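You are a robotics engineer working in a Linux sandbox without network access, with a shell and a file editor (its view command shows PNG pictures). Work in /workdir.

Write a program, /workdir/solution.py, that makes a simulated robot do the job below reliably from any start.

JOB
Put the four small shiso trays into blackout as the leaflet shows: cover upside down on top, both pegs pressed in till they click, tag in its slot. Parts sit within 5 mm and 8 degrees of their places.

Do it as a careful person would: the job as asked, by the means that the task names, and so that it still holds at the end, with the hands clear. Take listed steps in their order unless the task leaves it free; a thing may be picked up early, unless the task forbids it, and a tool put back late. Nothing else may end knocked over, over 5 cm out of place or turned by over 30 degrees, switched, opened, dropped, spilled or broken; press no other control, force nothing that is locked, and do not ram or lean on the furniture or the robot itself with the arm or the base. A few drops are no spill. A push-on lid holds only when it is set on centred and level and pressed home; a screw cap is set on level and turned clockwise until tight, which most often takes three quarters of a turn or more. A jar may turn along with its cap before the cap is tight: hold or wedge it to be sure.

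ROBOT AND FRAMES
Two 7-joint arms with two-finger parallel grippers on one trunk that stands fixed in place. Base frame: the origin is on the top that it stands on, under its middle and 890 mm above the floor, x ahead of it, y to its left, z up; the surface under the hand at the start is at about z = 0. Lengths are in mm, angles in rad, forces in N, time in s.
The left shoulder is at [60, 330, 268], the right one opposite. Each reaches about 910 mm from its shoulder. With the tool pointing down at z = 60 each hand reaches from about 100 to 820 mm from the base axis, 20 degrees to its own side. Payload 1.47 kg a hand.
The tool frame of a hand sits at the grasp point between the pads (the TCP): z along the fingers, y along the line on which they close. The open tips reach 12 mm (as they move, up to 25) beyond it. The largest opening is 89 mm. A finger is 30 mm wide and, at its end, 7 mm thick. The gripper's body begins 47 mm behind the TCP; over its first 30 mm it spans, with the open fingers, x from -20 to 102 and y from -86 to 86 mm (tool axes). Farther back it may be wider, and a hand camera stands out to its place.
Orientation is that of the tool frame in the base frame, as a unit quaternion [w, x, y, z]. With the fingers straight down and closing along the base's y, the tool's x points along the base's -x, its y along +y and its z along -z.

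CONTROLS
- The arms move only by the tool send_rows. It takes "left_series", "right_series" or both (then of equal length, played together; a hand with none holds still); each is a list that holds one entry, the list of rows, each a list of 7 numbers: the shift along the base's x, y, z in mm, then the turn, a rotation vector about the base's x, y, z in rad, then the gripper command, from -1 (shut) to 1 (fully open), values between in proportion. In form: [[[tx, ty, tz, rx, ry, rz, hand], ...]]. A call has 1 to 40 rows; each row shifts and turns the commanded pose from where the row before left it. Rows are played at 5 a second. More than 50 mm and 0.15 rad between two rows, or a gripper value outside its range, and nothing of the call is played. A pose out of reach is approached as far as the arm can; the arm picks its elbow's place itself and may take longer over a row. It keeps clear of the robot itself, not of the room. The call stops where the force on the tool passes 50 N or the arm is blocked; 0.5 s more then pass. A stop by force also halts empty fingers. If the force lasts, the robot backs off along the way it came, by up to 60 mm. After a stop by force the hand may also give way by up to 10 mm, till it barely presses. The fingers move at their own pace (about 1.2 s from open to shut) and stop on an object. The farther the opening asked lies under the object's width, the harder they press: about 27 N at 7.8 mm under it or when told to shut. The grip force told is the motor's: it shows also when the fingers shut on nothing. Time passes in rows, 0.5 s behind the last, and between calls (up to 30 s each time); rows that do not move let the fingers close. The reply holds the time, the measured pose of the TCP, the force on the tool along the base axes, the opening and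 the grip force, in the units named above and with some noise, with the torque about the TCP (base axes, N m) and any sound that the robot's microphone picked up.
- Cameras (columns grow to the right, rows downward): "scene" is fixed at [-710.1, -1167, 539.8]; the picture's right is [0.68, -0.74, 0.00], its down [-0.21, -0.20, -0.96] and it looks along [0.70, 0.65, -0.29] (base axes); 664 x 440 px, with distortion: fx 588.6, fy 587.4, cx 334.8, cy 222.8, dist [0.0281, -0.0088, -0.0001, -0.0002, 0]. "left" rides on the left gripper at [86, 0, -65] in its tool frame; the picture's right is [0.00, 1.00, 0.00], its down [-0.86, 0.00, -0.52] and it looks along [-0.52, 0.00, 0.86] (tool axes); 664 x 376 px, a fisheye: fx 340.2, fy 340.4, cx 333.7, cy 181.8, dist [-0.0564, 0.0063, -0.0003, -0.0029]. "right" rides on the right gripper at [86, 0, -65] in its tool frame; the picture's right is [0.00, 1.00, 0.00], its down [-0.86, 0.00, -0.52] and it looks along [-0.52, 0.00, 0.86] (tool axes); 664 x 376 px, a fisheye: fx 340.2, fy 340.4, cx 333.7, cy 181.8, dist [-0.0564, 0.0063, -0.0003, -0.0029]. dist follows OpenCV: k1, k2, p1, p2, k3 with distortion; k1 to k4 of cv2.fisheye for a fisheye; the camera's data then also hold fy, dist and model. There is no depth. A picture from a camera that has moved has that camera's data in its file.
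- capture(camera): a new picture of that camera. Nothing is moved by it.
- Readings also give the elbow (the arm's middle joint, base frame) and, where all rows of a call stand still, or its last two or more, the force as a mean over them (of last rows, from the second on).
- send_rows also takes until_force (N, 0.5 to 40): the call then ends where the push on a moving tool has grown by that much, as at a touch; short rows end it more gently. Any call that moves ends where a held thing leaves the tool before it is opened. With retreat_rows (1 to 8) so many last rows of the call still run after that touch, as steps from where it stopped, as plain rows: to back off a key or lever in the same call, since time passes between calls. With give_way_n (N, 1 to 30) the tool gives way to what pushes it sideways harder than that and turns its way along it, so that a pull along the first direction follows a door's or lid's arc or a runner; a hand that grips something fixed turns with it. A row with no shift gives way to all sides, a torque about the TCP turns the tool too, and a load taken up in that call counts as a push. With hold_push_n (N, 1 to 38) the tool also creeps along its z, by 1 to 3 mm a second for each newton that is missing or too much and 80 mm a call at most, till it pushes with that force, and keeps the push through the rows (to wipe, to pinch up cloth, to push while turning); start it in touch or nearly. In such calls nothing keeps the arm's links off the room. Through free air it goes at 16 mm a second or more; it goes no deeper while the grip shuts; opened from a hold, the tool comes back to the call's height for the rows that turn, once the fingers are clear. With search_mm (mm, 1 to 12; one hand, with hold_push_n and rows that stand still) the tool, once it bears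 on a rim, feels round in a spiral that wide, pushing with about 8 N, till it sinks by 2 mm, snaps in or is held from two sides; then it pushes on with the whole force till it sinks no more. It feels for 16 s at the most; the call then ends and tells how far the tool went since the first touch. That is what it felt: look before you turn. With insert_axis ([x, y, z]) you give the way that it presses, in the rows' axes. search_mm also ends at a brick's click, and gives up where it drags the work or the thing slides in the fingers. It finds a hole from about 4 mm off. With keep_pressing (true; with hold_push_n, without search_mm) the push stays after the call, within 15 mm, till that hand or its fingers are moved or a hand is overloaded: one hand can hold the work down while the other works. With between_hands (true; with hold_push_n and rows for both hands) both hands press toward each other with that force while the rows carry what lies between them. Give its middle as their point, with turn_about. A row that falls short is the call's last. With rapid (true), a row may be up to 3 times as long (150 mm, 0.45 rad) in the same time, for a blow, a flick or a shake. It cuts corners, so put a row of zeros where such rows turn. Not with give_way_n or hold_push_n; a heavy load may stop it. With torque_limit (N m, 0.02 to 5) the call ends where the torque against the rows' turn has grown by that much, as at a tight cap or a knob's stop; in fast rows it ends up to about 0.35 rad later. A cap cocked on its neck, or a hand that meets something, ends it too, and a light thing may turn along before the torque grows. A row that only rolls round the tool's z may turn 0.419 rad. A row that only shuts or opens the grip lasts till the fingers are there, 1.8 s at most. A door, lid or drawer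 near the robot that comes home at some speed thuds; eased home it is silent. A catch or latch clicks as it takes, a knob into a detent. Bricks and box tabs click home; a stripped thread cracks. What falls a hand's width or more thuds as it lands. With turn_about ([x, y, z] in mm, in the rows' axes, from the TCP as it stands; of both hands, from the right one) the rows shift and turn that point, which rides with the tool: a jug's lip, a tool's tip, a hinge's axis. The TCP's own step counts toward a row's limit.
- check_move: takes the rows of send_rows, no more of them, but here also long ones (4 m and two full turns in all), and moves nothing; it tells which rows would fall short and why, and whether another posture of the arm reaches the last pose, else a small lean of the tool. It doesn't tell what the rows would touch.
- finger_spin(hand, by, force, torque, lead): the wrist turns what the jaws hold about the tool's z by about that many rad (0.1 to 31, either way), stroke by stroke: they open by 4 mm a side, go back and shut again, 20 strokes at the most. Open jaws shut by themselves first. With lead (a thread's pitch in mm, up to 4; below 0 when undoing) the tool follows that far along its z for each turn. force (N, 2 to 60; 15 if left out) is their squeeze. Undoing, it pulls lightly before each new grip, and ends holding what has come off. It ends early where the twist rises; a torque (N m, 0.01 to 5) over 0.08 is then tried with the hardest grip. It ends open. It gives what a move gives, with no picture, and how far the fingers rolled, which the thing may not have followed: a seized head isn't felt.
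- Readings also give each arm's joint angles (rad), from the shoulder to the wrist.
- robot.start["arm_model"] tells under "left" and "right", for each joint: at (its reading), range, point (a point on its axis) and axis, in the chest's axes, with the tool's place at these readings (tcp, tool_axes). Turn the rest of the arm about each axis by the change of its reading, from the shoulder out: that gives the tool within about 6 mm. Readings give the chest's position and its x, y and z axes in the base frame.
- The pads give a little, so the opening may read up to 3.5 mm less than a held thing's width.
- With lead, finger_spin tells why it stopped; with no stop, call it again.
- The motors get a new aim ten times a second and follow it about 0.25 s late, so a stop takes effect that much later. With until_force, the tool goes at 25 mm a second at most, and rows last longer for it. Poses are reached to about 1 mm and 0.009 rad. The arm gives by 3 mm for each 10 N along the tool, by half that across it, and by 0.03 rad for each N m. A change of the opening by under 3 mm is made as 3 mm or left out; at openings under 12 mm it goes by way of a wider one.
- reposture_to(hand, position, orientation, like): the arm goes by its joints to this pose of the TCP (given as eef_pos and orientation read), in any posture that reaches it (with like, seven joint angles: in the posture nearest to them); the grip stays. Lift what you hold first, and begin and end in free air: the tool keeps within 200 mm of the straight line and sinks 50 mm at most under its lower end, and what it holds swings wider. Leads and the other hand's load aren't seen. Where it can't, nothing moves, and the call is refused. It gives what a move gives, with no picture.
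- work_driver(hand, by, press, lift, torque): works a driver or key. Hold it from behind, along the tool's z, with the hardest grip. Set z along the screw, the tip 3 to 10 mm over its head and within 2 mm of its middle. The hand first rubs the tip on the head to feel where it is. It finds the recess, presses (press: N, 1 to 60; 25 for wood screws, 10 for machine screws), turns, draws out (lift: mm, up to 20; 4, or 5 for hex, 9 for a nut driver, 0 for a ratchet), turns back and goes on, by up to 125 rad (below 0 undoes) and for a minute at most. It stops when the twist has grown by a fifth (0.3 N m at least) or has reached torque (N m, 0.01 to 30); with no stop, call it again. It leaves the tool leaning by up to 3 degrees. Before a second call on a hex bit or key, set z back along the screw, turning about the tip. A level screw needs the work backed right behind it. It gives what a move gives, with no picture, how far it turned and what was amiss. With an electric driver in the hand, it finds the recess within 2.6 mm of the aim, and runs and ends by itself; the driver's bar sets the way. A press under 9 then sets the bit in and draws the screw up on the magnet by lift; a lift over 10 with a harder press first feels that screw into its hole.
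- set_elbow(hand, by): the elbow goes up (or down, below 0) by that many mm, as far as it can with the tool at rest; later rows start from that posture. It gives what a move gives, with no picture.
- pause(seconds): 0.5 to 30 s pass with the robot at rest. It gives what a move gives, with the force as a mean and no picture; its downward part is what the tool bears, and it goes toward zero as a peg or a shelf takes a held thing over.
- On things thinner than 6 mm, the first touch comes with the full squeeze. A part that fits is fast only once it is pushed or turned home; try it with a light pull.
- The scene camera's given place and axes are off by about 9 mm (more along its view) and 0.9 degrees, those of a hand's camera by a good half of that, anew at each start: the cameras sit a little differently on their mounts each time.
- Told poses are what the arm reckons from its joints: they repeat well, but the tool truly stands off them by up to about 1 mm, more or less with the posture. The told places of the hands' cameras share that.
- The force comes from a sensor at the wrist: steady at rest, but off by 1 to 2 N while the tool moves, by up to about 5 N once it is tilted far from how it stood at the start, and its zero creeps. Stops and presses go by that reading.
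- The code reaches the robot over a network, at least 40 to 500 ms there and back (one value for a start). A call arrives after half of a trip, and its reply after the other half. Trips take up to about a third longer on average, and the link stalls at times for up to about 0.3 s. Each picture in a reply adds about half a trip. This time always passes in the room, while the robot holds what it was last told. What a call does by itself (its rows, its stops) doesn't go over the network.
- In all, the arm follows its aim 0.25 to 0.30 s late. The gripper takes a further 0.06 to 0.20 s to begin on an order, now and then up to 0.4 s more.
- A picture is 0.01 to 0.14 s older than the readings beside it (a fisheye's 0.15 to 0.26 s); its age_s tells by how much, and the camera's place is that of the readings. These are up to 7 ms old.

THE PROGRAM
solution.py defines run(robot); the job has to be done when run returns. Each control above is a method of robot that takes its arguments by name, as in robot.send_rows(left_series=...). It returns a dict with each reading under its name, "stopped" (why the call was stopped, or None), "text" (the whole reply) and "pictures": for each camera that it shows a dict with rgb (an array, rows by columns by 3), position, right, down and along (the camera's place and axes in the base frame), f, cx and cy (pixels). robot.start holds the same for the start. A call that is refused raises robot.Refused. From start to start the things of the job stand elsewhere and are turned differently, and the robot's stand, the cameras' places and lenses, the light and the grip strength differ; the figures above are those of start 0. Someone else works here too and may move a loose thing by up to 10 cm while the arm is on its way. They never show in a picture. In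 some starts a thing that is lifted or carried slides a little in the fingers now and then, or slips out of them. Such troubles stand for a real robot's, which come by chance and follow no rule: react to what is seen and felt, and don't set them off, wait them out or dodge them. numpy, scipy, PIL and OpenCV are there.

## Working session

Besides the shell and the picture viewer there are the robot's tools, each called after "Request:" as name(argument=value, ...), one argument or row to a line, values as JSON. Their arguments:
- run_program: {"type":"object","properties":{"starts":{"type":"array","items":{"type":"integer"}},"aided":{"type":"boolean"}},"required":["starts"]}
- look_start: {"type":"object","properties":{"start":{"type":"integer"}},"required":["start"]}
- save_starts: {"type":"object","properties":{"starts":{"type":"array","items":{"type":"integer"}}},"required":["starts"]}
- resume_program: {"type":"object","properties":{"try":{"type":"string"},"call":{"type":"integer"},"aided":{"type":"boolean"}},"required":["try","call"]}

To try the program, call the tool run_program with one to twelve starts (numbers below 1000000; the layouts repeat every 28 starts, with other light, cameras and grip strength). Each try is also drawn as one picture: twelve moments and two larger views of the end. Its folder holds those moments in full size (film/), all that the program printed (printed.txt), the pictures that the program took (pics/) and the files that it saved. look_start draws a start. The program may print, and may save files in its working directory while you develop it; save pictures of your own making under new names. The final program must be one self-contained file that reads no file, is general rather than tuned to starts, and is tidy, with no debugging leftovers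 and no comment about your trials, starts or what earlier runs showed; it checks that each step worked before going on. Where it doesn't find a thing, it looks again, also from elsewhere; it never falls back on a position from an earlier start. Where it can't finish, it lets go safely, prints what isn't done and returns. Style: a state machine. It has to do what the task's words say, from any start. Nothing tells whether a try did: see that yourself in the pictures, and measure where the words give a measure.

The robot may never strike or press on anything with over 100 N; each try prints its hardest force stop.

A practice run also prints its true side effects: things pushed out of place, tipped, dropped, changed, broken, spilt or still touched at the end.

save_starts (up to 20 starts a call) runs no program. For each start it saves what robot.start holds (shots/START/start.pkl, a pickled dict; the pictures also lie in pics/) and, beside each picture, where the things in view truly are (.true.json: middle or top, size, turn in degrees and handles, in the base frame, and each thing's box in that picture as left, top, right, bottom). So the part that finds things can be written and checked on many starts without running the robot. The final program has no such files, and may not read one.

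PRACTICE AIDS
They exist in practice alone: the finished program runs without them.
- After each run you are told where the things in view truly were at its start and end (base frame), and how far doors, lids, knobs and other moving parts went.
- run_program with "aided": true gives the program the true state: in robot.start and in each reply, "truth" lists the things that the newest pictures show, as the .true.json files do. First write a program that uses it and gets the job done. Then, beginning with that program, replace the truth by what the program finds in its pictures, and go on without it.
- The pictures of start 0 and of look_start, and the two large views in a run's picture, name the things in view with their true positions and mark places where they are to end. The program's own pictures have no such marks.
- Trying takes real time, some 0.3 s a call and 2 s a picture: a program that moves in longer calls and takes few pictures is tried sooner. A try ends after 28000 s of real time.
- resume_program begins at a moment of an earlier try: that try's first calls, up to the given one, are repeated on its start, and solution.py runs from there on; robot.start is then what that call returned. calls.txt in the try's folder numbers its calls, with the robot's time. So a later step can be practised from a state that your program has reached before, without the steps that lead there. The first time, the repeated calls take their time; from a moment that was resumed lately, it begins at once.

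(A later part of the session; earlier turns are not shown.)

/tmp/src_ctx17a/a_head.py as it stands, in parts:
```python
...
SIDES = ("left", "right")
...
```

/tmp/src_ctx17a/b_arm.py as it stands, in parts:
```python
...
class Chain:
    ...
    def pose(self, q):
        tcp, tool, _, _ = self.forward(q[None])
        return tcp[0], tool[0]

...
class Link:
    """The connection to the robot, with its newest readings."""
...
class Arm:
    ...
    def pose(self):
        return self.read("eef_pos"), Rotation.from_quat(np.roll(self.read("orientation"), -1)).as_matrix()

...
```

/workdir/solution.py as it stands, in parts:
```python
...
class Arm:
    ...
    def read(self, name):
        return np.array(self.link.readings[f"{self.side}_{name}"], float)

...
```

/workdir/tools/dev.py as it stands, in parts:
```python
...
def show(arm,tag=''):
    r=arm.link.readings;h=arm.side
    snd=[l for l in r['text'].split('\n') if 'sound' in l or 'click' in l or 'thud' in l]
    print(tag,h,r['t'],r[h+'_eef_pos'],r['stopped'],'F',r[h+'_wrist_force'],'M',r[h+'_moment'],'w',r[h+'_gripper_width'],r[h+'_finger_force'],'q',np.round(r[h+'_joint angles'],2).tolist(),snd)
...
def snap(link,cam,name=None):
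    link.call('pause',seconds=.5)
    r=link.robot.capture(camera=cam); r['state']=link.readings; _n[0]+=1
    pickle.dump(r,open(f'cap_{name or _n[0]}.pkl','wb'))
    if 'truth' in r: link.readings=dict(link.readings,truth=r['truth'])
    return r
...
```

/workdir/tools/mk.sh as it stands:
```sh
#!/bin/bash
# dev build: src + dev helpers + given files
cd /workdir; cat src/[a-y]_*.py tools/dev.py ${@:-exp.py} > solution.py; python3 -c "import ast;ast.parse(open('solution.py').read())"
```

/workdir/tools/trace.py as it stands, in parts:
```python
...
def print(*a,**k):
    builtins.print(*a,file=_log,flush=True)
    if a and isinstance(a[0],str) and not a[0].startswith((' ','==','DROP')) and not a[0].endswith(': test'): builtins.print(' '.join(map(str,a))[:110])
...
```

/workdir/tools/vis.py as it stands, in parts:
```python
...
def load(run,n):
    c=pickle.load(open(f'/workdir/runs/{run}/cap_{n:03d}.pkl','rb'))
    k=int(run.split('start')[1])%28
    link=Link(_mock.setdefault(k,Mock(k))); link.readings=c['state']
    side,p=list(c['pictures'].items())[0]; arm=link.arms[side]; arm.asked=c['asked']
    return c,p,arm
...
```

Request:
resume_program(
  try="064_start153",
  call=321,
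  aided=true,
)

```text
start 153: the program ran to its end; ended at 1043 s after 239 calls; force stops 0; side effects: none; picture: runs/068_start153/film.png
truly, at the start (base frame, mm): square watering tray middle [292.0, -189.0, 28.0], turned 9.0 degrees; small shiso tray middle [285.0, 195.0, 40.0], turned -91.0 degrees; small shiso tray middle [423.0, 55.0, 40.0], turned 0.0 degrees; small shiso tray middle [285.0, 55.0, 40.0], turned 91.0 degrees; small shiso tray middle [475.0, 245.0, 40.0], turned -166.0 degrees; square cover tray middle [342.0, -604.0, 28.0], turned 15.0 degrees; crop tag middle [187.0, 200.0, 37.0], turned -90.0 degrees; rim peg middle [187.0, 115.0, 29.0], turned -90.0 degrees; rim peg middle [186.0, -4.0, 17.0], turned -171.0 degrees; blackout leaflet middle [595.0, -200.0, 133.0], turned -90.0 degrees; misting bottle trigger middle [269.0, 358.0, 184.0], turned to -0.0 degrees (shut 0.0, open 20.0); tray work board middle [325.0, -200.0, 17.0], turned -90.0 degrees; misting bottle middle [239.0, 363.0, 114.0], turned 170.0 degrees
truly, at the end (base frame, mm): square watering tray middle [315.0, -182.0, 28.0], turned 8.0 degrees; square cover tray middle [314.0, -173.0, 68.0], turned -172.0 degrees; crop tag middle [332.0, -303.0, 51.0], turned -172.0 degrees; rim peg middle [447.0, -155.0, 54.0], turned -171.0 degrees; rim peg middle [181.0, -191.0, 54.0], turned 157.0 degrees
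truly, parts that move: misting bottle trigger turns from 0 (shut) to 20 (open) degrees: -0 at the start, -0 to -0 on the way, -0 at the end
The blackout set is complete.
```

```bash
cd /workdir; cat src/[a-y]_*.py > solution.py; cp solution.py /tmp/final_v3.py; python3 -c "import ast;ast.parse(open('solution.py').read())"; python3 -m pyflakes solution.py 2>/dev/null; grep -n -i "truth\|pickle\|open(\|debug\|start [0-9]\|run [0-9]" solution.py; wc -l solution.py
```

```text
2362 solution.py
```

Request:
run_program(
  starts=[154,155,156,157,158,159,160,161,162,163,164,165],
)

```text
start 154: the program ran to its end; ended at 759 s after 462 calls; force stops 0; side effects: none; picture: runs/069_start154/film.png
truly, at the start (base frame, mm): square watering tray middle [331.0, -130.0, 28.0], turned -90.0 degrees; small shiso tray middle [285.0, 245.0, 40.0], turned -91.0 degrees; small shiso tray middle [423.0, 105.0, 40.0], turned 0.0 degrees; small shiso tray middle [285.0, 105.0, 40.0], turned 91.0 degrees; small shiso tray middle [459.0, 340.0, 37.0], turned -133.0 degrees; square cover tray middle [345.0, -541.0, 28.0], turned 157.0 degrees; crop tag middle [187.0, 250.0, 37.0], turned -90.0 degrees; rim peg middle [187.0, 165.0, 29.0], turned -90.0 degrees; rim peg middle [204.0, 77.0, 17.0], turned 98.0 degrees; misting bottle trigger middle [269.0, 408.0, 184.0], turned to -0.0 degrees (shut 0.0, open 20.0); misting bottle middle [239.0, 413.0, 114.0], turned 170.0 degrees; blackout leaflet middle [595.0, -150.0, 133.0], turned -90.0 degrees; tray work board middle [325.0, -150.0, 17.0], turned -90.0 degrees
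truly, at the end (base frame, mm): square watering tray middle [332.0, -129.0, 28.0], turned -90.0 degrees; small shiso tray middle [397.0, -73.0, 46.0], turned -90.0 degrees; small shiso tray middle [287.0, -74.0, 46.0], turned 0.0 degrees; small shiso tray middle [397.0, -183.0, 46.0], turned 90.0 degrees; small shiso tray middle [287.0, -183.0, 46.0], turned 179.0 degrees; square cover tray middle [341.0, -128.0, 68.0], turned 90.0 degrees; crop tag middle [210.0, -129.0, 51.0], turned 90.0 degrees; rim peg middle [341.0, -263.0, 54.0], turned 155.0 degrees; rim peg middle [341.0, 5.0, 54.0], turned 103.0 degrees; misting bottle trigger middle [269.0, 408.0, 184.0], turned to -0.0 degrees (shut 0.0, open 20.0); misting bottle middle [239.0, 413.0, 114.0], turned 170.0 degrees
truly, parts that move: misting bottle trigger turns from 0 (shut) to 20 (open) degrees: -0 at the start, -0 to -0 on the way, -0 at the end
The blackout set is complete.

start 155: the program ran to its end; ended at 800 s after 499 calls; force stops 0; side effects: none; picture: runs/069_start155/film.png
truly, at the start (base frame, mm): square watering tray middle [326.0, -174.0, 28.0], turned -90.0 degrees; small shiso tray middle [283.0, 201.0, 40.0], turned -91.0 degrees; small shiso tray middle [420.0, 60.0, 40.0], turned 0.0 degrees; small shiso tray middle [282.0, 61.0, 40.0], turned 91.0 degrees; small shiso tray middle [414.0, 223.0, 40.0], turned 96.0 degrees; square cover tray middle [293.0, -509.0, 28.0], turned -161.0 degrees; crop tag middle [185.0, 207.0, 37.0], turned -90.0 degrees; rim peg middle [185.0, 122.0, 29.0], turned -90.0 degrees; rim peg middle [173.0, -81.0, 17.0], turned -147.0 degrees; misting bottle trigger middle [269.0, 358.0, 184.0], turned to -0.0 degrees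 (shut 0.0, open 20.0); tray work board middle [320.0, -194.0, 17.0], turned -90.0 degrees; blackout leaflet middle [595.0, -200.0, 133.0], turned -90.0 degrees; misting bottle middle [239.0, 363.0, 114.0], turned 170.0 degrees
truly, at the end (base frame, mm): square watering tray middle [327.0, -175.0, 28.0], turned -91.0 degrees; square cover tray middle [336.0, -175.0, 68.0], turned 89.0 degrees; crop tag middle [205.0, -172.0, 51.0], turned -91.0 degrees; rim peg middle [332.0, -309.0, 54.0], turned -150.0 degrees; rim peg middle [339.0, -41.0, 54.0], turned 81.0 degrees
truly, parts that move: misting bottle trigger turns from 0 (shut) to 20 (open) degrees: -0 at the start, -0 to -0 on the way, -0 at the end
seat_pot: the fingers missed orange, 0 mm apart
seat_pot: stopped in row 5 (right hand): the held thing left the tool; the commanded pose is now the measured one
The blackout set is complete.

start 156: the program ran to its end; ended at 663 s after 421 calls; force stops 0; side effects: none; picture: runs/069_start156/film.png
truly, at the start (base frame, mm): square watering tray middle [307.0, -137.0, 28.0], turned 100.0 degrees; small shiso tray middle [282.0, 239.0, 40.0], turned -92.0 degrees; small shiso tray middle [419.0, 98.0, 40.0], turned -1.0 degrees; small shiso tray middle [281.0, 99.0, 40.0], turned 90.0 degrees; small shiso tray middle [419.0, 221.0, 40.0], turned -89.0 degrees; square cover tray middle [287.0, -501.0, 28.0], turned -110.0 degrees; crop tag middle [184.0, 245.0, 37.0], turned -91.0 degrees; rim peg middle [183.0, 160.0, 29.0], turned -91.0 degrees; rim peg middle [183.0, 100.0, 29.0], turned -91.0 degrees; misting bottle trigger middle [269.0, 408.0, 184.0], turned to -0.0 degrees (shut 0.0, open 20.0); misting bottle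 middle [239.0, 413.0, 114.0], turned 170.0 degrees; blackout leaflet middle [599.0, -135.0, 133.0], turned -90.0 degrees; tray work board middle [318.0, -156.0, 17.0], turned -91.0 degrees
truly, at the end (base frame, mm): square watering tray middle [306.0, -136.0, 28.0], turned 100.0 degrees; square cover tray middle [297.0, -137.0, 68.0], turned 100.0 degrees; crop tag middle [427.0, -114.0, 51.0], turned -80.0 degrees; rim peg middle [321.0, -270.0, 54.0], turned -132.0 degrees; rim peg middle [274.0, -6.0, 54.0], turned -75.0 degrees; misting bottle trigger middle [269.0, 408.0, 184.0], turned to -0.0 degrees (shut 0.0, open 20.0); misting bottle middle [239.0, 413.0, 114.0], turned 170.0 degrees
truly, parts that move: misting bottle trigger turns from 0 (shut) to 20 (open) degrees: -0 at the start, -0 to -0 on the way, -0 at the end
The blackout set is complete.

start 157: the program ran to its end; ended at 762 s after 360 calls; force stops 1, the hardest at 58 N; side effects: none; picture: runs/069_start157/film.png
truly, at the start (base frame, mm): square watering tray middle [286.0, 259.0, 28.0], turned 1.0 degrees; small shiso tray middle [282.0, 624.0, 40.0], turned -92.0 degrees; small shiso tray middle [416.0, 480.0, 40.0], turned -1.0 degrees; small shiso tray middle [279.0, 484.0, 40.0], turned 90.0 degrees; small shiso tray middle [440.0, 720.0, 36.0], turned 10.0 degrees; square cover tray middle [244.0, -68.0, 28.0], turned -6.0 degrees; crop tag middle [184.0, 631.0, 37.0], turned -91.0 degrees; rim peg middle [172.0, 584.0, 17.0], turned -125.0 degrees; rim peg middle [118.0, 475.0, 9.0], turned -114.0 degrees; misting bottle trigger middle [269.0, 758.0, 184.0], turned to -0.0 degrees (shut 0.0, open 20.0); blackout leaflet middle [597.0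, 260.0, 133.0], turned -89.0 degrees; misting bottle middle [239.0, 763.0, 114.0], turned 170.0 degrees; tray work board middle [312.0, 228.0, 17.0], turned -91.0 degrees
truly, at the end (base frame, mm): square watering tray middle [286.0, 259.0, 28.0], turned 1.0 degrees; small shiso tray middle [230.0, 322.0, 46.0], turned -89.0 degrees; small shiso tray middle [231.0, 212.0, 46.0], turned 1.0 degrees; small shiso tray middle [339.0, 324.0, 46.0], turned 91.0 degrees; small shiso tray middle [338.0, 215.0, 46.0], turned 1.0 degrees; square cover tray middle [457.0, 236.0, 60.0], turned 19.0 degrees; crop tag middle [184.0, 631.0, 37.0], turned -91.0 degrees; rim peg middle [172.0, 584.0, 17.0], turned -125.0 degrees; rim peg middle [118.0, 475.0, 9.0], turned -114.0 degrees; tray work board middle [312.0, 228.0, 17.0], turned -91.0 degrees; blackout leaflet middle [684.0, 258.0, 133.0], turned -82.0 degrees
truly, parts that move: misting bottle trigger turns from 0 (shut) to 20 (open) degrees: -0 at the start, -0 to -0 on the way, -0 at the end
seat_pot: stopped in row 6 (left hand): the held thing left the tool; the commanded pose is now the measured one
lay_cover: stopped in row 14 (right hand): the force on the tool passed its limit at 58 N (the readings are from after the stop); the commanded pose is now the measured one
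lay_cover: no clear way for cover
lay_cover: no clear way for cover
lay_cover: no clear way for cover
lay_cover: no clear way for cover
lay_cover: no clear way for cover
lay_cover: no clear way for cover
lay_cover: no clear way for cover
lay_cover: no clear way for cover
Not done: cover, peg 1, peg 2, tag

start 158: the program ran to its end; ended at 766 s after 443 calls; force stops 0; side effects: none; picture: runs/069_start158/film.png
truly, at the start (base frame, mm): square watering tray middle [259.0, -121.0, 28.0], turned -176.0 degrees; small shiso tray middle [285.0, 295.0, 40.0], turned -91.0 degrees; small shiso tray middle [423.0, 155.0, 40.0], turned 0.0 degrees; small shiso tray middle [285.0, 155.0, 40.0], turned 91.0 degrees; small shiso tray middle [539.0, 300.0, 32.0], turned 158.0 degrees; square cover tray middle [313.0, -467.0, 28.0], turned -169.0 degrees; crop tag middle [187.0, 300.0, 37.0], turned -90.0 degrees; rim peg middle [187.0, 215.0, 29.0], turned -90.0 degrees; rim peg middle [176.0, 83.0, 17.0], turned 164.0 degrees; misting bottle trigger middle [269.0, 458.0, 184.0], turned to -0.0 degrees (shut 0.0, open 20.0); blackout leaflet middle [595.0, -100.0, 133.0], turned -90.0 degrees; misting bottle middle [239.0, 463.0, 114.0], turned 170.0 degrees; tray work board middle [325.0, -100.0, 17.0], turned -90.0 degrees
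truly, at the end (base frame, mm): square watering tray middle [260.0, -122.0, 28.0], turned -176.0 degrees; square cover tray middle [260.0, -131.0, 68.0], turned 4.0 degrees; crop tag middle [252.0, 0.0, 51.0], turned 4.0 degrees; rim peg middle [127.0, -140.0, 54.0], turned 175.0 degrees; rim peg middle [394.0, -121.0, 54.0], turned -42.0 degrees; misting bottle trigger middle [269.0, 458.0, 184.0], turned to -0.0 degrees (shut 0.0, open 20.0); misting bottle middle [239.0, 463.0, 114.0], turned 170.0 degrees
truly, parts that move: misting bottle trigger turns from 0 (shut) to 20 (open) degrees: -0 at the start, -0 to -0 on the way, -0 at the end
The blackout set is complete.

start 159: the program ran to its end; ended at 697 s after 426 calls; force stops 0; side effects: none; picture: runs/069_start159/film.png
truly, at the start (base frame, mm): square watering tray middle [326.0, 222.0, 28.0], turned -90.0 degrees; small shiso tray middle [282.0, 598.0, 40.0], turned -91.0 degrees; small shiso tray middle [419.0, 457.0, 40.0], turned 0.0 degrees; small shiso tray middle [281.0, 458.0, 40.0], turned 91.0 degrees; small shiso tray middle [466.0, 617.0, 40.0], turned -105.0 degrees; square cover tray middle [232.0, -120.0, 28.0], turned 2.0 degrees; crop tag middle [184.0, 603.0, 37.0], turned -90.0 degrees; rim peg middle [190.0, 392.0, 17.0], turned 175.0 degrees; rim peg middle [183.0, 458.0, 29.0], turned -90.0 degrees; misting bottle trigger middle [269.0, 758.0, 184.0], turned to -0.0 degrees (shut 0.0, open 20.0); misting bottle middle [239.0, 763.0, 114.0], turned 170.0 degrees; tray work board middle [319.0, 202.0, 17.0], turned -90.0 degrees; blackout leaflet middle [600.0, 274.0, 133.0], turned -90.0 degrees
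truly, at the end (base frame, mm): square watering tray middle [327.0, 222.0, 28.0], turned -90.0 degrees; square cover tray middle [337.0, 222.0, 68.0], turned -90.0 degrees; crop tag middle [205.0, 222.0, 51.0], turned 90.0 degrees; rim peg middle [335.0, 88.0, 54.0], turned -100.0 degrees; rim peg middle [337.0, 356.0, 55.0], turned -48.0 degrees; misting bottle trigger middle [269.0, 758.0, 184.0], turned to -0.0 degrees (shut 0.0, open 20.0); misting bottle middle [239.0, 763.0, 114.0], turned 170.0 degrees
truly, parts that move: misting bottle trigger turns from 0 (shut) to 20 (open) degrees: -0 at the start, -0 to -0 on the way, -0 at the end
The blackout set is complete.

start 160: the program ran to its end; ended at 732 s after 455 calls; force stops 0; side effects: none; picture: runs/069_start160/film.png
truly, at the start (base frame, mm): square watering tray middle [331.0, -80.0, 28.0], turned -90.0 degrees; small shiso tray middle [296.0, 345.0, 40.0], turned -99.0 degrees; small shiso tray middle [457.0, 189.0, 40.0], turned 76.0 degrees; small shiso tray middle [285.0, 155.0, 40.0], turned 91.0 degrees; small shiso tray middle [547.0, 331.0, 32.0], turned 91.0 degrees; square cover tray middle [321.0, -459.0, 28.0], turned -91.0 degrees; crop tag middle [187.0, 300.0, 37.0], turned -90.0 degrees; rim peg middle [187.0, 215.0, 29.0], turned -90.0 degrees; rim peg middle [174.0, 63.0, 17.0], turned -59.0 degrees; misting bottle trigger middle [269.0, 458.0, 184.0], turned to -0.0 degrees (shut 0.0, open 20.0); misting bottle middle [239.0, 463.0, 114.0], turned 170.0 degrees; blackout leaflet middle [595.0, -100.0, 133.0], turned -90.0 degrees; tray work board middle [325.0, -100.0, 17.0], turned -90.0 degrees
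truly, at the end (base frame, mm): square watering tray middle [331.0, -80.0, 28.0], turned -90.0 degrees; square cover tray middle [339.0, -81.0, 68.0], turned 90.0 degrees; crop tag middle [209.0, -81.0, 51.0], turned 90.0 degrees; rim peg middle [340.0, -214.0, 54.0], turned -152.0 degrees; rim peg middle [339.0, 54.0, 54.0], turned 96.0 degrees; misting bottle trigger middle [269.0, 458.0, 184.0], turned to -0.0 degrees (shut 0.0, open 20.0); misting bottle middle [239.0, 463.0, 114.0], turned 170.0 degrees
truly, parts that move: misting bottle trigger turns from 0 (shut) to 20 (open) degrees: -0 at the start, -0 to -0 on the way, -0 at the end
The blackout set is complete.

start 161: the program ran to its end; ended at 821 s after 486 calls; force stops 0; side effects: none; picture: runs/069_start161/film.png
truly, at the start (base frame, mm): square watering tray middle [320.0, -176.0, 28.0], turned -91.0 degrees; small shiso tray middle [282.0, 200.0, 40.0], turned -92.0 degrees; small shiso tray middle [417.0, 57.0, 40.0], turned -1.0 degrees; small shiso tray middle [279.0, 60.0, 40.0], turned 90.0 degrees; small shiso tray middle [475.0, 228.0, 40.0], turned -161.0 degrees; square cover tray middle [318.0, -573.0, 28.0], turned 89.0 degrees; crop tag middle [184.0, 207.0, 37.0], turned -91.0 degrees; rim peg middle [209.0, 101.0, 17.0], turned 164.0 degrees; rim peg middle [125.0, 62.0, 9.0], turned -147.0 degrees; blackout leaflet middle [604.0, -180.0, 133.0], turned -90.0 degrees; misting bottle trigger middle [269.0, 358.0, 184.0], turned to -0.0 degrees (shut 0.0, open 20.0); tray work board middle [313.0, -196.0, 17.0], turned -91.0 degrees; misting bottle middle [239.0, 363.0, 114.0], turned 170.0 degrees
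truly, at the end (base frame, mm): square watering tray middle [321.0, -176.0, 28.0], turned -91.0 degrees; square cover tray middle [330.0, -177.0, 68.0], turned -91.0 degrees; crop tag middle [199.0, -174.0, 51.0], turned 89.0 degrees; rim peg middle [327.0, -310.0, 54.0], turned -81.0 degrees; rim peg middle [333.0, -43.0, 54.0], turned -154.0 degrees
truly, parts that move: misting bottle trigger turns from 0 (shut) to 20 (open) degrees: -0 at the start, -0 to -0 on the way, -0 at the end
seat_pot: stopped in row 5 (left hand): the held thing left the tool; the commanded pose is now the measured one
The blackout set is complete.

start 162: the program ran to its end; ended at 950 s after 585 calls; force stops 0; side effects: none; picture: runs/069_start162/film.png
truly, at the start (base frame, mm): square watering tray middle [331.0, -180.0, 28.0], turned -90.0 degrees; small shiso tray middle [291.0, 243.0, 40.0], turned 177.0 degrees; small shiso tray middle [423.0, 55.0, 40.0], turned 0.0 degrees; small shiso tray middle [285.0, 55.0, 40.0], turned 91.0 degrees; small shiso tray middle [478.0, 192.0, 40.0], turned -162.0 degrees; square cover tray middle [288.0, -493.0, 28.0], turned -167.0 degrees; crop tag middle [187.0, 200.0, 37.0], turned -90.0 degrees; rim peg middle [180.0, -52.0, 17.0], turned -63.0 degrees; rim peg middle [200.0, 26.0, 17.0], turned -91.0 degrees; blackout leaflet middle [605.0, -201.0, 133.0], turned -90.0 degrees; misting bottle trigger middle [269.0, 358.0, 184.0], turned to -0.0 degrees (shut 0.0, open 20.0); tray work board middle [325.0, -200.0, 17.0], turned -90.0 degrees; misting bottle middle [239.0, 363.0, 114.0], turned 170.0 degrees
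truly, at the end (base frame, mm): square watering tray middle [332.0, -179.0, 28.0], turned -90.0 degrees; square cover tray middle [340.0, -179.0, 68.0], turned 90.0 degrees; crop tag middle [209.0, -179.0, 51.0], turned 90.0 degrees; rim peg middle [341.0, -313.0, 54.0], turned -80.0 degrees; rim peg middle [340.0, -45.0, 55.0], turned 98.0 degrees
truly, parts that move: misting bottle trigger turns from 0 (shut) to 20 (open) degrees: -0 at the start, -0 to -0 on the way, -0 at the end
seat_pot: stopped in row 6 (left hand): the held thing left the tool; the commanded pose is now the measured one
lay_cover: stopped in row 24 (right hand): the held thing left the tool; the commanded pose is now the measured one
peg_to_tray: stopped (left hand): the held thing left the tool; the commanded pose is now the measured one
The blackout set is complete.

start 163: the program ran to its end; ended at 939 s after 479 calls; force stops 0; side effects: none; picture: runs/069_start163/film.png
truly, at the start (base frame, mm): square watering tray middle [326.0, -77.0, 28.0], turned -90.0 degrees; small shiso tray middle [281.0, 299.0, 40.0], turned -91.0 degrees; small shiso tray middle [418.0, 158.0, 40.0], turned 0.0 degrees; small shiso tray middle [280.0, 159.0, 40.0], turned 91.0 degrees; small shiso tray middle [458.0, 373.0, 38.0], turned -172.0 degrees; square cover tray middle [308.0, -500.0, 28.0], turned -173.0 degrees; crop tag middle [183.0, 304.0, 37.0], turned -90.0 degrees; rim peg middle [131.0, 63.0, 9.0], turned 12.0 degrees; rim peg middle [182.0, 112.0, 17.0], turned -47.0 degrees; misting bottle trigger middle [269.0, 458.0, 184.0], turned to -0.0 degrees (shut 0.0, open 20.0); blackout leaflet middle [595.0, -100.0, 133.0], turned -90.0 degrees; misting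 bottle middle [239.0, 463.0, 114.0], turned 170.0 degrees; tray work board middle [319.0, -97.0, 17.0], turned -90.0 degrees
truly, at the end (base frame, mm): square watering tray middle [325.0, -77.0, 28.0], turned -90.0 degrees; square cover tray middle [334.0, -77.0, 68.0], turned -90.0 degrees; crop tag middle [203.0, -76.0, 51.0], turned 90.0 degrees; rim peg middle [334.0, -211.0, 54.0], turned 136.0 degrees; rim peg middle [334.0, 57.0, 54.0], turned 100.0 degrees; misting bottle trigger middle [269.0, 458.0, 184.0], turned to -0.0 degrees (shut 0.0, open 20.0); misting bottle middle [239.0, 463.0, 114.0], turned 170.0 degrees
truly, parts that move: misting bottle trigger turns from 0 (shut) to 20 (open) degrees: -0 at the start, -0 to -0 on the way, -0 at the end
seat_pot: something is not where it was
The blackout set is complete.

start 164: the program ran to its end; ended at 723 s after 435 calls; force stops 0; side effects: none; picture: runs/069_start164/film.png
truly, at the start (base frame, mm): square watering tray middle [331.0, -180.0, 28.0], turned -90.0 degrees; small shiso tray middle [285.0, 195.0, 40.0], turned -91.0 degrees; small shiso tray middle [423.0, 55.0, 40.0], turned 0.0 degrees; small shiso tray middle [296.0, 42.0, 40.0], turned -172.0 degrees; small shiso tray middle [450.0, 254.0, 40.0], turned 140.0 degrees; square cover tray middle [338.0, -572.0, 28.0], turned -79.0 degrees; crop tag middle [187.0, 200.0, 37.0], turned -90.0 degrees; rim peg middle [181.0, 19.0, 17.0], turned -143.0 degrees; rim peg middle [178.0, -194.0, 17.0], turned 36.0 degrees; blackout leaflet middle [601.0, -215.0, 133.0], turned -91.0 degrees; misting bottle trigger middle [269.0, 358.0, 184.0], turned to -0.0 degrees (shut 0.0, open 20.0); tray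 work board middle [325.0, -200.0, 17.0], turned -90.0 degrees; misting bottle middle [239.0, 363.0, 114.0], turned 170.0 degrees
truly, at the end (base frame, mm): square watering tray middle [333.0, -179.0, 28.0], turned -90.0 degrees; square cover tray middle [342.0, -180.0, 68.0], turned 90.0 degrees; crop tag middle [210.0, -179.0, 51.0], turned 91.0 degrees; rim peg middle [342.0, -45.0, 54.0], turned 167.0 degrees; rim peg middle [341.0, -313.0, 55.0], turned -82.0 degrees
truly, parts that move: misting bottle trigger turns from 0 (shut) to 20 (open) degrees: -0 at the start, -0 to -0 on the way, -0 at the end
shift_part: stopped (right hand): the held thing left the tool; the commanded pose is now the measured one
The blackout set is complete.

start 165: the program ran to its end; ended at 646 s after 407 calls; force stops 0; side effects: none; picture: runs/069_start165/film.png
truly, at the start (base frame, mm): square watering tray middle [331.0, 220.0, 28.0], turned -90.0 degrees; small shiso tray middle [285.0, 595.0, 40.0], turned -91.0 degrees; small shiso tray middle [426.0, 441.0, 40.0], turned -97.0 degrees; small shiso tray middle [285.0, 455.0, 40.0], turned 91.0 degrees; small shiso tray middle [452.0, 610.0, 40.0], turned -56.0 degrees; square cover tray middle [247.0, -114.0, 28.0], turned -170.0 degrees; crop tag middle [187.0, 600.0, 37.0], turned -90.0 degrees; rim peg middle [187.0, 515.0, 29.0], turned -90.0 degrees; rim peg middle [187.0, 455.0, 29.0], turned -90.0 degrees; misting bottle trigger middle [269.0, 758.0, 184.0], turned to -0.0 degrees (shut 0.0, open 20.0); misting bottle middle [239.0, 763.0, 114.0], turned 170.0 degrees; blackout leaflet middle [595.0, 200.0, 133.0], turned -90.0 degrees; tray work board middle [325.0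, 200.0, 17.0], turned -90.0 degrees
truly, at the end (base frame, mm): square watering tray middle [331.0, 220.0, 28.0], turned -90.0 degrees; square cover tray middle [340.0, 220.0, 68.0], turned 89.0 degrees; crop tag middle [209.0, 222.0, 51.0], turned 89.0 degrees; rim peg middle [341.0, 354.0, 54.0], turned -93.0 degrees; rim peg middle [339.0, 86.0, 55.0], turned 149.0 degrees; misting bottle middle [239.0, 763.0, 114.0], turned 170.0 degrees
truly, parts that move: misting bottle trigger turns from 0 (shut) to 20 (open) degrees: -0 at the start, -0 to -0 on the way, -0 at the end
The blackout set is complete.
```

View /workdir/runs/069_start157/film.png

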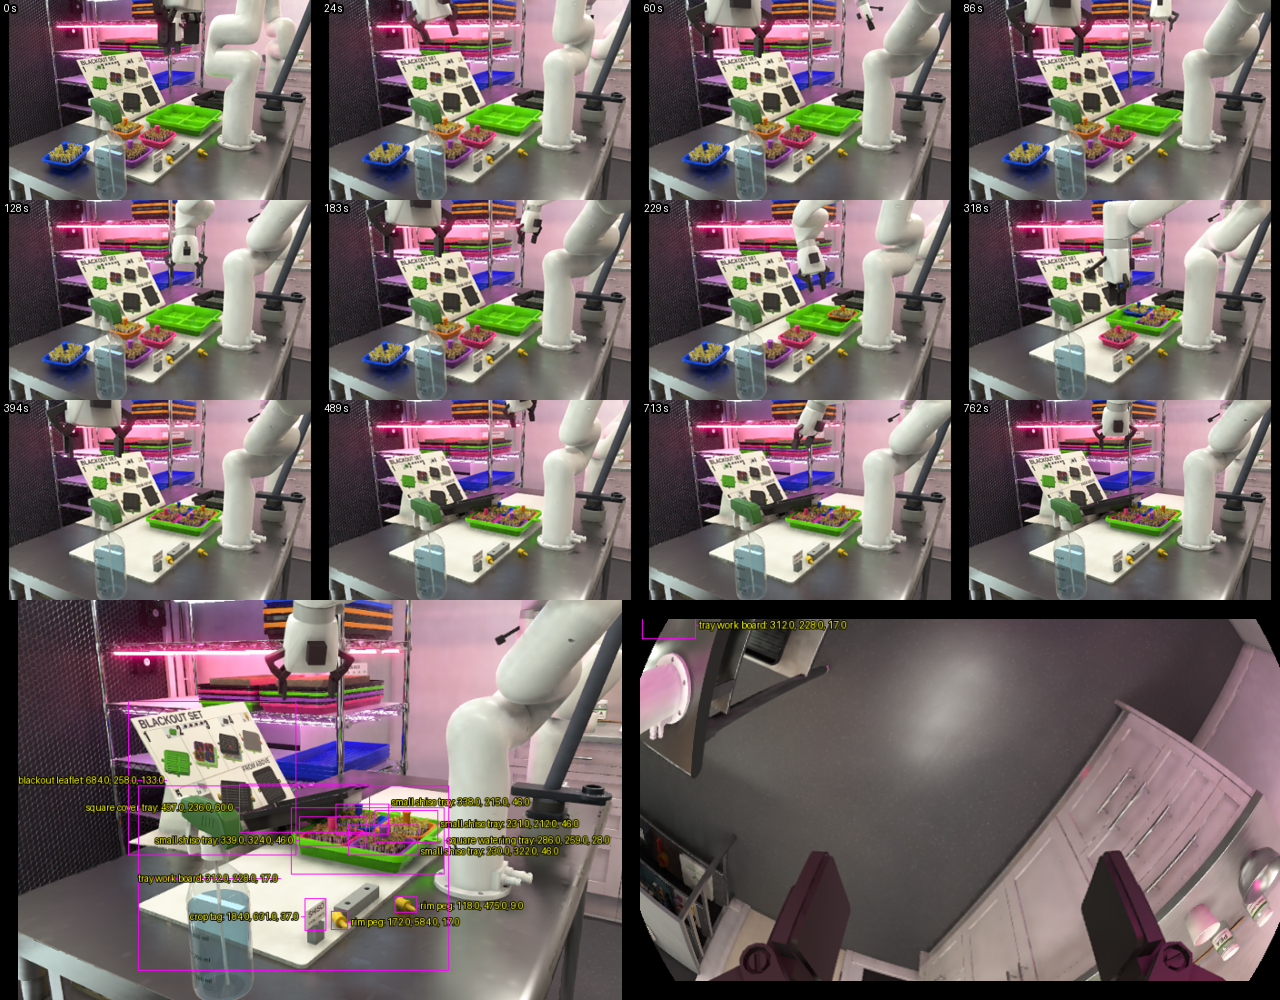

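```bash
cd /workdir; ls runs/069_start157/pics | grep png | tr '\n' ' '; echo; ls runs/069_start157/film; sed -n 195,300p runs/069_start157/calls.txt | tr '\n' ';'
```

```text
000_left.png 000_right.png 000_scene.png 015_left.png 019_left.png 025_left.png 034_left.png 038_left.png 051_right.png 057_right.png 066_right.png 073_right.png 087_left.png 093_left.png 103_left.png 112_right.png 118_right.png 125_right.png 137_left.png 147_left.png 155_left.png 162_left.png 171_left.png 178_left.png 185_left.png 194_left.png 200_left.png 206_left.png 223_left.png 231_left.png 242_left.png 249_left.png 257_left.png 271_right.png 292_right.png 305_left.png 311_left.png 319_left.png 332_right.png 342_left.png 353_right.png 363_left.png 370_left.png 375_left.png 382_left.png 388_left.png 395_left.png 401_left.png 408_left.png 
00_0s.png
01_24s.png
02_60s.png
03_86s.png
04_128s.png
05_183s.png
06_229s.png
07_318s.png
08_394s.png
09_489s.png
10_713s.png
11_762s.png
195 339.4 s pause;196 339.7 s capture;197 341.3 s send_rows;198 344.1 s send_rows;199 345.5 s send_rows;200 346.9 s send_rows;201 349.1 s send_rows;202 351.1 s send_rows;203 353.1 s send_rows;204 355.5 s send_rows;205 356.8 s pause;206 357.0 s capture;207 359.4 s send_rows;208 360.8 s send_rows;209 363.6 s send_rows;210 365.6 s send_rows;211 367.4 s send_rows;212 368.6 s pause;213 368.9 s capture;214 370.9 s reposture_to;215 372.9 s send_rows;216 374.4 s reposture_to;217 375.7 s reposture_to;218 377.1 s send_rows;219 378.4 s pause;220 378.6 s capture;221 386.8 s reposture_to;222 388.6 s reposture_to;223 390.5 s reposture_to;224 392.3 s reposture_to;225 394.2 s reposture_to;226 396.4 s send_rows;227 397.9 s reposture_to;228 399.5 s reposture_to;229 400.9 s reposture_to;230 403.2 s reposture_to;231 405.4 s send_rows;232 406.6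 s pause;233 406.9 s capture;234 409.7 s send_rows;235 412.3 s send_rows;236 414.5 s send_rows;237 416.2 s send_rows;238 425.0 s send_rows;239 426.0 s send_rows;240 431.6 s send_rows;241 432.9 s send_rows;242 434.3 s send_rows;243 437.7 s send_rows;244 439.5 s send_rows;245 441.3 s send_rows;246 443.8 s send_rows;247 445.1 s reposture_to;248 446.5 s reposture_to;249 448.0 s reposture_to;250 449.4 s send_rows;251 450.6 s pause;252 450.9 s capture;253 453.5 s send_rows;254 455.8 s reposture_to;255 457.9 s reposture_to;256 460.0 s reposture_to;257 462.7 s reposture_to;258 464.2 s reposture_to;259 466.5 s reposture_to;260 468.0 s reposture_to;261 470.2 s reposture_to;262 472.4 s send_rows;263 473.6 s pause;264 473.9 s capture;265 477.1 s reposture_to;266 479.3 s reposture_to;267 481.4 s reposture_to;268 482.8 s send_rows;269 484.1 s pause;270 484.3 s capture;271 486.9 s reposture_to;272 489.2 s reposture_to;273 491.5 s reposture_to;274 493.7 s reposture_to;275 495.1 s send_rows;276 496.4 s pause;277 496.6 s capture;278 502.4 s reposture_to;279 503.9 s reposture_to;280 505.4 s reposture_to;281 506.8 s reposture_to;282 509.1 s reposture_to;283 510.8 s reposture_to;284 512.4 s reposture_to;285 514.0 s reposture_to;286 516.3 s reposture_to;287 518.5 s send_rows;288 519.8 s pause;289 520.0 s capture;290 527.0 s reposture_to;291 529.5 s reposture_to;292 531.2 s reposture_to;293 533.0 s reposture_to;294 535.6 s reposture_to;295 537.5 s reposture_to;296 539.3 s reposture_to;297 540.6 s send_rows;298 541.9 s pause;299 542.1 s capture;300 551.7 s reposture_to;
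```

```bash
cd /workdir; cat > /tmp/exp_look.py <<'EOF'
def run(robot):
    link=Link(robot)
    for s in SIDES: show(link.arms[s],s)
    print(robot.start['text'][:1500])
    for cam in ('scene','right'):
        r=snap(link,cam,cam)
        for t in r.get('truth',[]): print(cam,t['name'],t['centre'],t['yaw'],t['tilt'])
EOF
tools/mk.sh /tmp/exp_look.py; python3 - <<'EOF'
from PIL import Image
import json
ns=['271_right','292_right','305_left','311_left']
ims=[Image.open(f'/workdir/runs/069_start157/pics/{n}.png') for n in ns]
W,H=ims[0].size
m=Image.new('RGB',(2*W,2*H))
for i,im in enumerate(ims): m.paste(im,((i%2)*W,(i//2)*H))
m.save('/tmp/m157.png')
for n in ns:
    j=json.load(open(f'/workdir/runs/069_start157/pics/{n}.json')); print(n,{k:j[k] for k in j if k in('position','along','t','time')})
EOF
```

```text
271_right {'position': [489.8, -94.0, 89.8], 'along': [-0.9928, 0.0999, -0.0657]}
292_right {'position': [243.7, -68.1, 377.6], 'along': [-0.0767, 0.0736, -0.9943]}
305_left {'position': [240.9, -67.7, 522.5], 'along': [-0.0016, 0.1048, -0.9945]}
311_left {'position': [492.0, 182.5, 375.6], 'along': [-0.5532, -0.5503, -0.6253]}
```

View /tmp/m157.png

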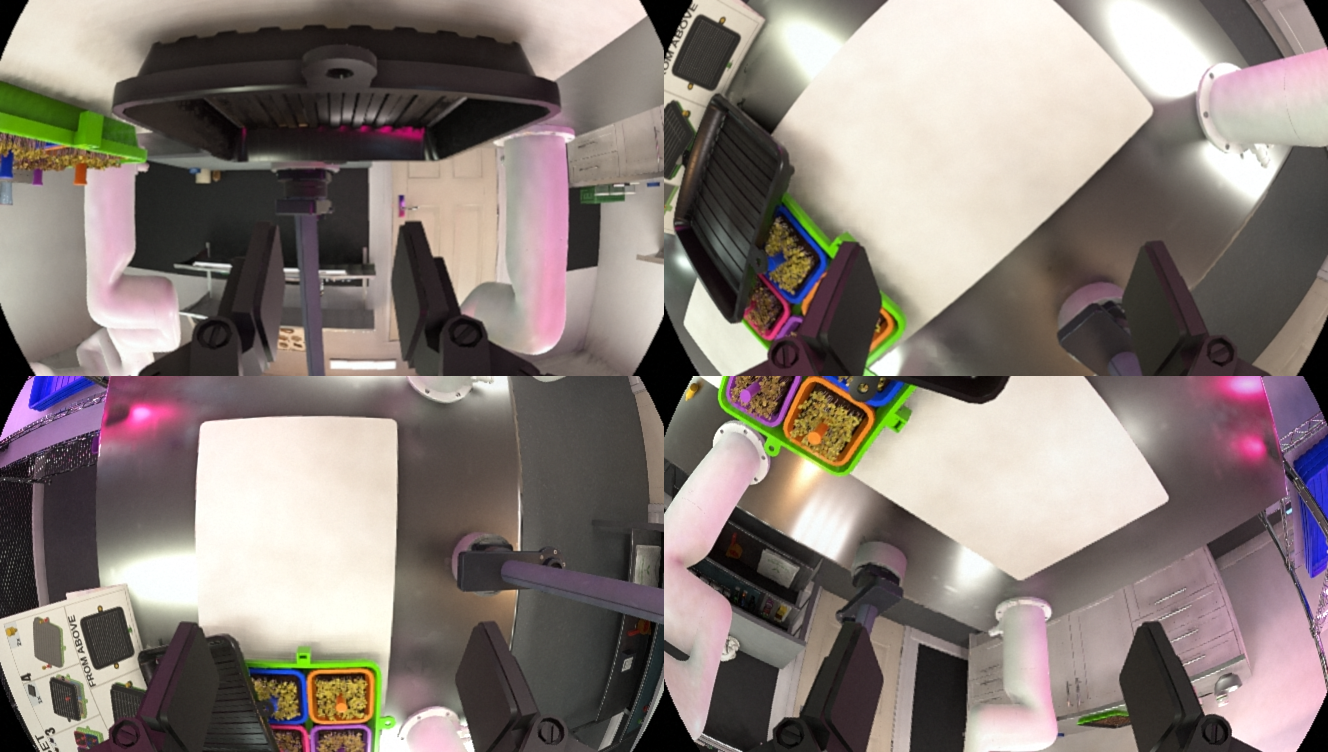

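Request:
resume_program(
  try="069_start157",
  call=239,
  aided=true,
)

```text
start 157: the program crashed; ended at 428 s after 2 calls; force stops 0; side effects: dark dome is still touched; picture: runs/070_start157/film.png
truly, at the start (base frame, mm): square watering tray middle [286.0, 259.0, 28.0], turned 1.0 degrees; small shiso tray middle [282.0, 624.0, 40.0], turned -92.0 degrees; small shiso tray middle [416.0, 480.0, 40.0], turned -1.0 degrees; small shiso tray middle [279.0, 484.0, 40.0], turned 90.0 degrees; small shiso tray middle [440.0, 720.0, 36.0], turned 10.0 degrees; square cover tray middle [244.0, -68.0, 28.0], turned -6.0 degrees; crop tag middle [184.0, 631.0, 37.0], turned -91.0 degrees; rim peg middle [172.0, 584.0, 17.0], turned -125.0 degrees; rim peg middle [118.0, 475.0, 9.0], turned -114.0 degrees; misting bottle trigger middle [269.0, 758.0, 184.0], turned to -0.0 degrees (shut 0.0, open 20.0); blackout leaflet middle [597.0, 260.0, 133.0], turned -89.0 degrees; misting bottle middle [239.0, 763.0, 114.0], turned 170.0 degrees; tray work board middle [312.0, 228.0, 17.0], turned -91.0 degrees
truly, at the end (base frame, mm): square watering tray middle [286.0, 259.0, 28.0], turned 1.0 degrees; small shiso tray middle [230.0, 321.0, 46.0], turned -89.0 degrees; small shiso tray middle [233.0, 212.0, 46.0], turned 1.0 degrees; small shiso tray middle [340.0, 323.0, 46.0], turned 91.0 degrees; small shiso tray middle [342.0, 213.0, 46.0], turned 1.0 degrees; square cover tray middle [240.0, -73.0, 182.0], turned 148.0 degrees; crop tag middle [184.0, 631.0, 37.0], turned -91.0 degrees; rim peg middle [172.0, 584.0, 17.0], turned -125.0 degrees; rim peg middle [118.0, 475.0, 9.0], turned -114.0 degrees; misting bottle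 trigger middle [269.0, 758.0, 184.0], turned to -0.0 degrees (shut 0.0, open 20.0); misting bottle middle [239.0, 763.0, 114.0], turned 170.0 degrees
truly, parts that move: misting bottle trigger turns from 0 (shut) to 20 (open) degrees: -0 at the start, -0 to -0 on the way, -0 at the end
left left 426.0 [233.2, 783.7, 337.4] None F [0.0, 0.1, -0.5] M [-0.02, 0.0, -0.03] w 88.8 0.1 q [0.59, -0.74, -1.3, 1.7, -0.69, 1.59, -1.21] []
right right 426.0 [199.9, -63.3, 324.6] None F [0.1, -0.6, -2.8] M [0.08, 0.0, 0.07] w 25.5 23.0 q [1.48, -0.69, 0.0, 2.44, -0.52, 1.43, 1.67] []
t: 426.0
left_eef_pos: [233.2, 783.7, 337.4]
left_orientation: [-0.018, 0.966, -0.256, 0.026]
left_wrist_force: [0.0, 0.1, -0.5]
left_mean force: [-0.1, 0.09, -0.41]
left_moment: [-0.02, 0.0, -0.03]
left_gripper_width: 88.8
left_finger_force: 0.1
left_joint angles: [0.593, -0.742, -1.302, 1.703, -0.689, 1.593, -1.206]
left_elbow: [-67.0, 477.1, 493.0]
right_eef_pos: [199.9, -63.3, 324.6]
right_orientation: [0.016, 0.965, -0.05, 0.257]
right_wrist_force: [0.1, -0.6, -2.8]
right_mean force: [0.14, -0.42, -2.42]
right_moment: [0.08, 0.0, 0.07]
right_gripper_width: 25.5
right_finger_force: 23.0
right_joint angles: [1.482, -0.688, 0.003, 2.436, -0.522, 1.429, 1.674]
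right_elbow: [47.1, -474.9, 527.9]
right joints allow a turn about the tool's z of: [2.793, -5.411]
chest position: [0.1, 0.0, 267.9]
chest axes: [[1.0, 0.0, 0.0], [0.0, 1.0, 0.0], [0.0, 0.0, 1.0]]
scene square watering tray [286.0, 259.0, 28.0] 1.0 0
scene small shiso tray [230.0, 321.0, 46.0] -89.0 0
scene small shiso tray [233.0, 212.0, 46.0] 1.0 0
scene small shiso tray [340.0, 323.0, 46.0] 91.0 0
scene small shiso tray [342.0, 213.0, 46.0] 1.0 0
scene square cover tray [240.0, -73.0, 182.0] 148.0 94
scene crop tag [184.0, 631.0, 37.0] -91.0 0
scene rim peg [172.0, 584.0, 17.0] -125.0 90
scene rim peg [118.0, 475.0, 9.0] -114.0 90
Traceback (most recent call last):
  File "solution.py", line 2409, in run
    for t in r.get('truth',[]): print(cam,t['name'],t['centre'],t['yaw'],t['tilt'])
                                                                ~^^^^^^^
KeyError: 'yaw'
```

```bash
cd /workdir; cat > /tmp/exp_look.py <<'EOF'
def run(robot):
    link=Link(robot)
    show(link.arms['right'],'right'); print(link.arms['right'].pose[1][:,2], [l for l in robot.start['text'].split('\n') if not l.startswith(('left','right','chest'))])
    for cam in ('scene','right'):
        r=snap(link,cam,cam)
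        for t in r.get('truth',[]):
            if 'cover' in t['name'] or 'leaflet' in t['name']: print(cam,t['name'],t['centre'],t.get('yaw'),t.get('tilt'),t.get('foot_top_z'))
EOF
tools/mk.sh /tmp/exp_look.py
```

```text
(no output)
```

Request:
resume_program(
  try="069_start157",
  call=241,
  aided=true,
)

```text
start 157: the program ran to its end; ended at 436 s after 4 calls; force stops 0; side effects: dark dome is still touched; picture: runs/071_start157/film.png
truly, at the start (base frame, mm): square watering tray middle [286.0, 259.0, 28.0], turned 1.0 degrees; small shiso tray middle [282.0, 624.0, 40.0], turned -92.0 degrees; small shiso tray middle [416.0, 480.0, 40.0], turned -1.0 degrees; small shiso tray middle [279.0, 484.0, 40.0], turned 90.0 degrees; small shiso tray middle [440.0, 720.0, 36.0], turned 10.0 degrees; square cover tray middle [244.0, -68.0, 28.0], turned -6.0 degrees; crop tag middle [184.0, 631.0, 37.0], turned -91.0 degrees; rim peg middle [172.0, 584.0, 17.0], turned -125.0 degrees; rim peg middle [118.0, 475.0, 9.0], turned -114.0 degrees; misting bottle trigger middle [269.0, 758.0, 184.0], turned to -0.0 degrees (shut 0.0, open 20.0); blackout leaflet middle [597.0, 260.0, 133.0], turned -89.0 degrees; misting bottle middle [239.0, 763.0, 114.0], turned 170.0 degrees; tray work board middle [312.0, 228.0, 17.0], turned -91.0 degrees
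truly, at the end (base frame, mm): square watering tray middle [286.0, 259.0, 28.0], turned 1.0 degrees; small shiso tray middle [230.0, 322.0, 46.0], turned -89.0 degrees; small shiso tray middle [231.0, 212.0, 46.0], turned 1.0 degrees; small shiso tray middle [339.0, 325.0, 46.0], turned 91.0 degrees; small shiso tray middle [338.0, 216.0, 46.0], turned 1.0 degrees; square cover tray middle [411.0, 232.0, 186.0], turned 55.0 degrees; crop tag middle [184.0, 631.0, 37.0], turned -91.0 degrees; rim peg middle [172.0, 584.0, 17.0], turned -125.0 degrees; rim peg middle [118.0, 475.0, 9.0], turned -114.0 degrees; misting bottle trigger middle [269.0, 758.0, 184.0], turned to -0.0 degrees (shut 0.0, open 20.0); misting bottle middle [239.0, 763.0, 114.0], turned 170.0 degrees; blackout leaflet middle [597.0, 260.0, 133.0], turned -89.0 degrees; tray work board middle [312.0, 228.0, 17.0], turned -91.0 degrees
truly, parts that move: misting bottle trigger turns from 0 (shut) to 20 (open) degrees: -0 at the start, -0 to -0 on the way, -0 at the end
right right 432.9 [410.7, 268.4, 331.8] stopped in row 3 (right hand): the force on the tool changed by as much as was asked; the commanded pose now lies on the row's line, as far along as the tool got F [0.2, -0.5, -2.6] M [0.12, -0.04, 0.06] w 24.8 23.1 q [1.31, 0.55, -0.22, 1.16, -0.34, 1.15, 1.04] []
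[ 0.49  0.09 -0.86] ['t: 432.9', "stopped in row 3 (right hand): the force on the tool changed by as much as was asked; the commanded pose now lies on the row's line, as far along as the tool got"]
scene square cover tray [411.0, 232.0, 186.0] 55.0 69 [20.0, 353.0]
scene blackout leaflet [597.0, 260.0, 133.0] -89.0 0 [0.0, 265.0]
right square cover tray [411.0, 232.0, 186.0] 55.0 69 [20.0, 353.0]
right blackout leaflet [597.0, 260.0, 133.0] -89.0 0 [0.0, 265.0]
```

```bash
cd /workdir; ls runs/071_start157/pics runs/071_start157/film; python3 - <<'EOF'
from PIL import Image
import glob
fs=sorted(glob.glob('/workdir/runs/071_start157/pics/*.png'))[-2:]
print(fs)
ims=[Image.open(f) for f in fs]
m=Image.new('RGB',(1328,880))
for i,im in enumerate(ims):
    if 'scene' in fs[i]: m.paste(im.crop((150,0,550,330)).resize((664,548)),(0,0))
    else: m.paste(im,(664,0))
m.crop((0,0,1328,548)).save('/tmp/m157.png')
EOF
```

```text
runs/071_start157/film:
00_425s.png
01_425s.png
02_425s.png
03_434s.png
04_434s.png
05_434s.png
06_434s.png
07_434s.png
08_434s.png
09_436s.png
10_436s.png
11_436s.png

runs/071_start157/pics:
284_scene.json
284_scene.png
286_right.json
286_right.png
['/workdir/runs/071_start157/pics/284_scene.png', '/workdir/runs/071_start157/pics/286_right.png']
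```

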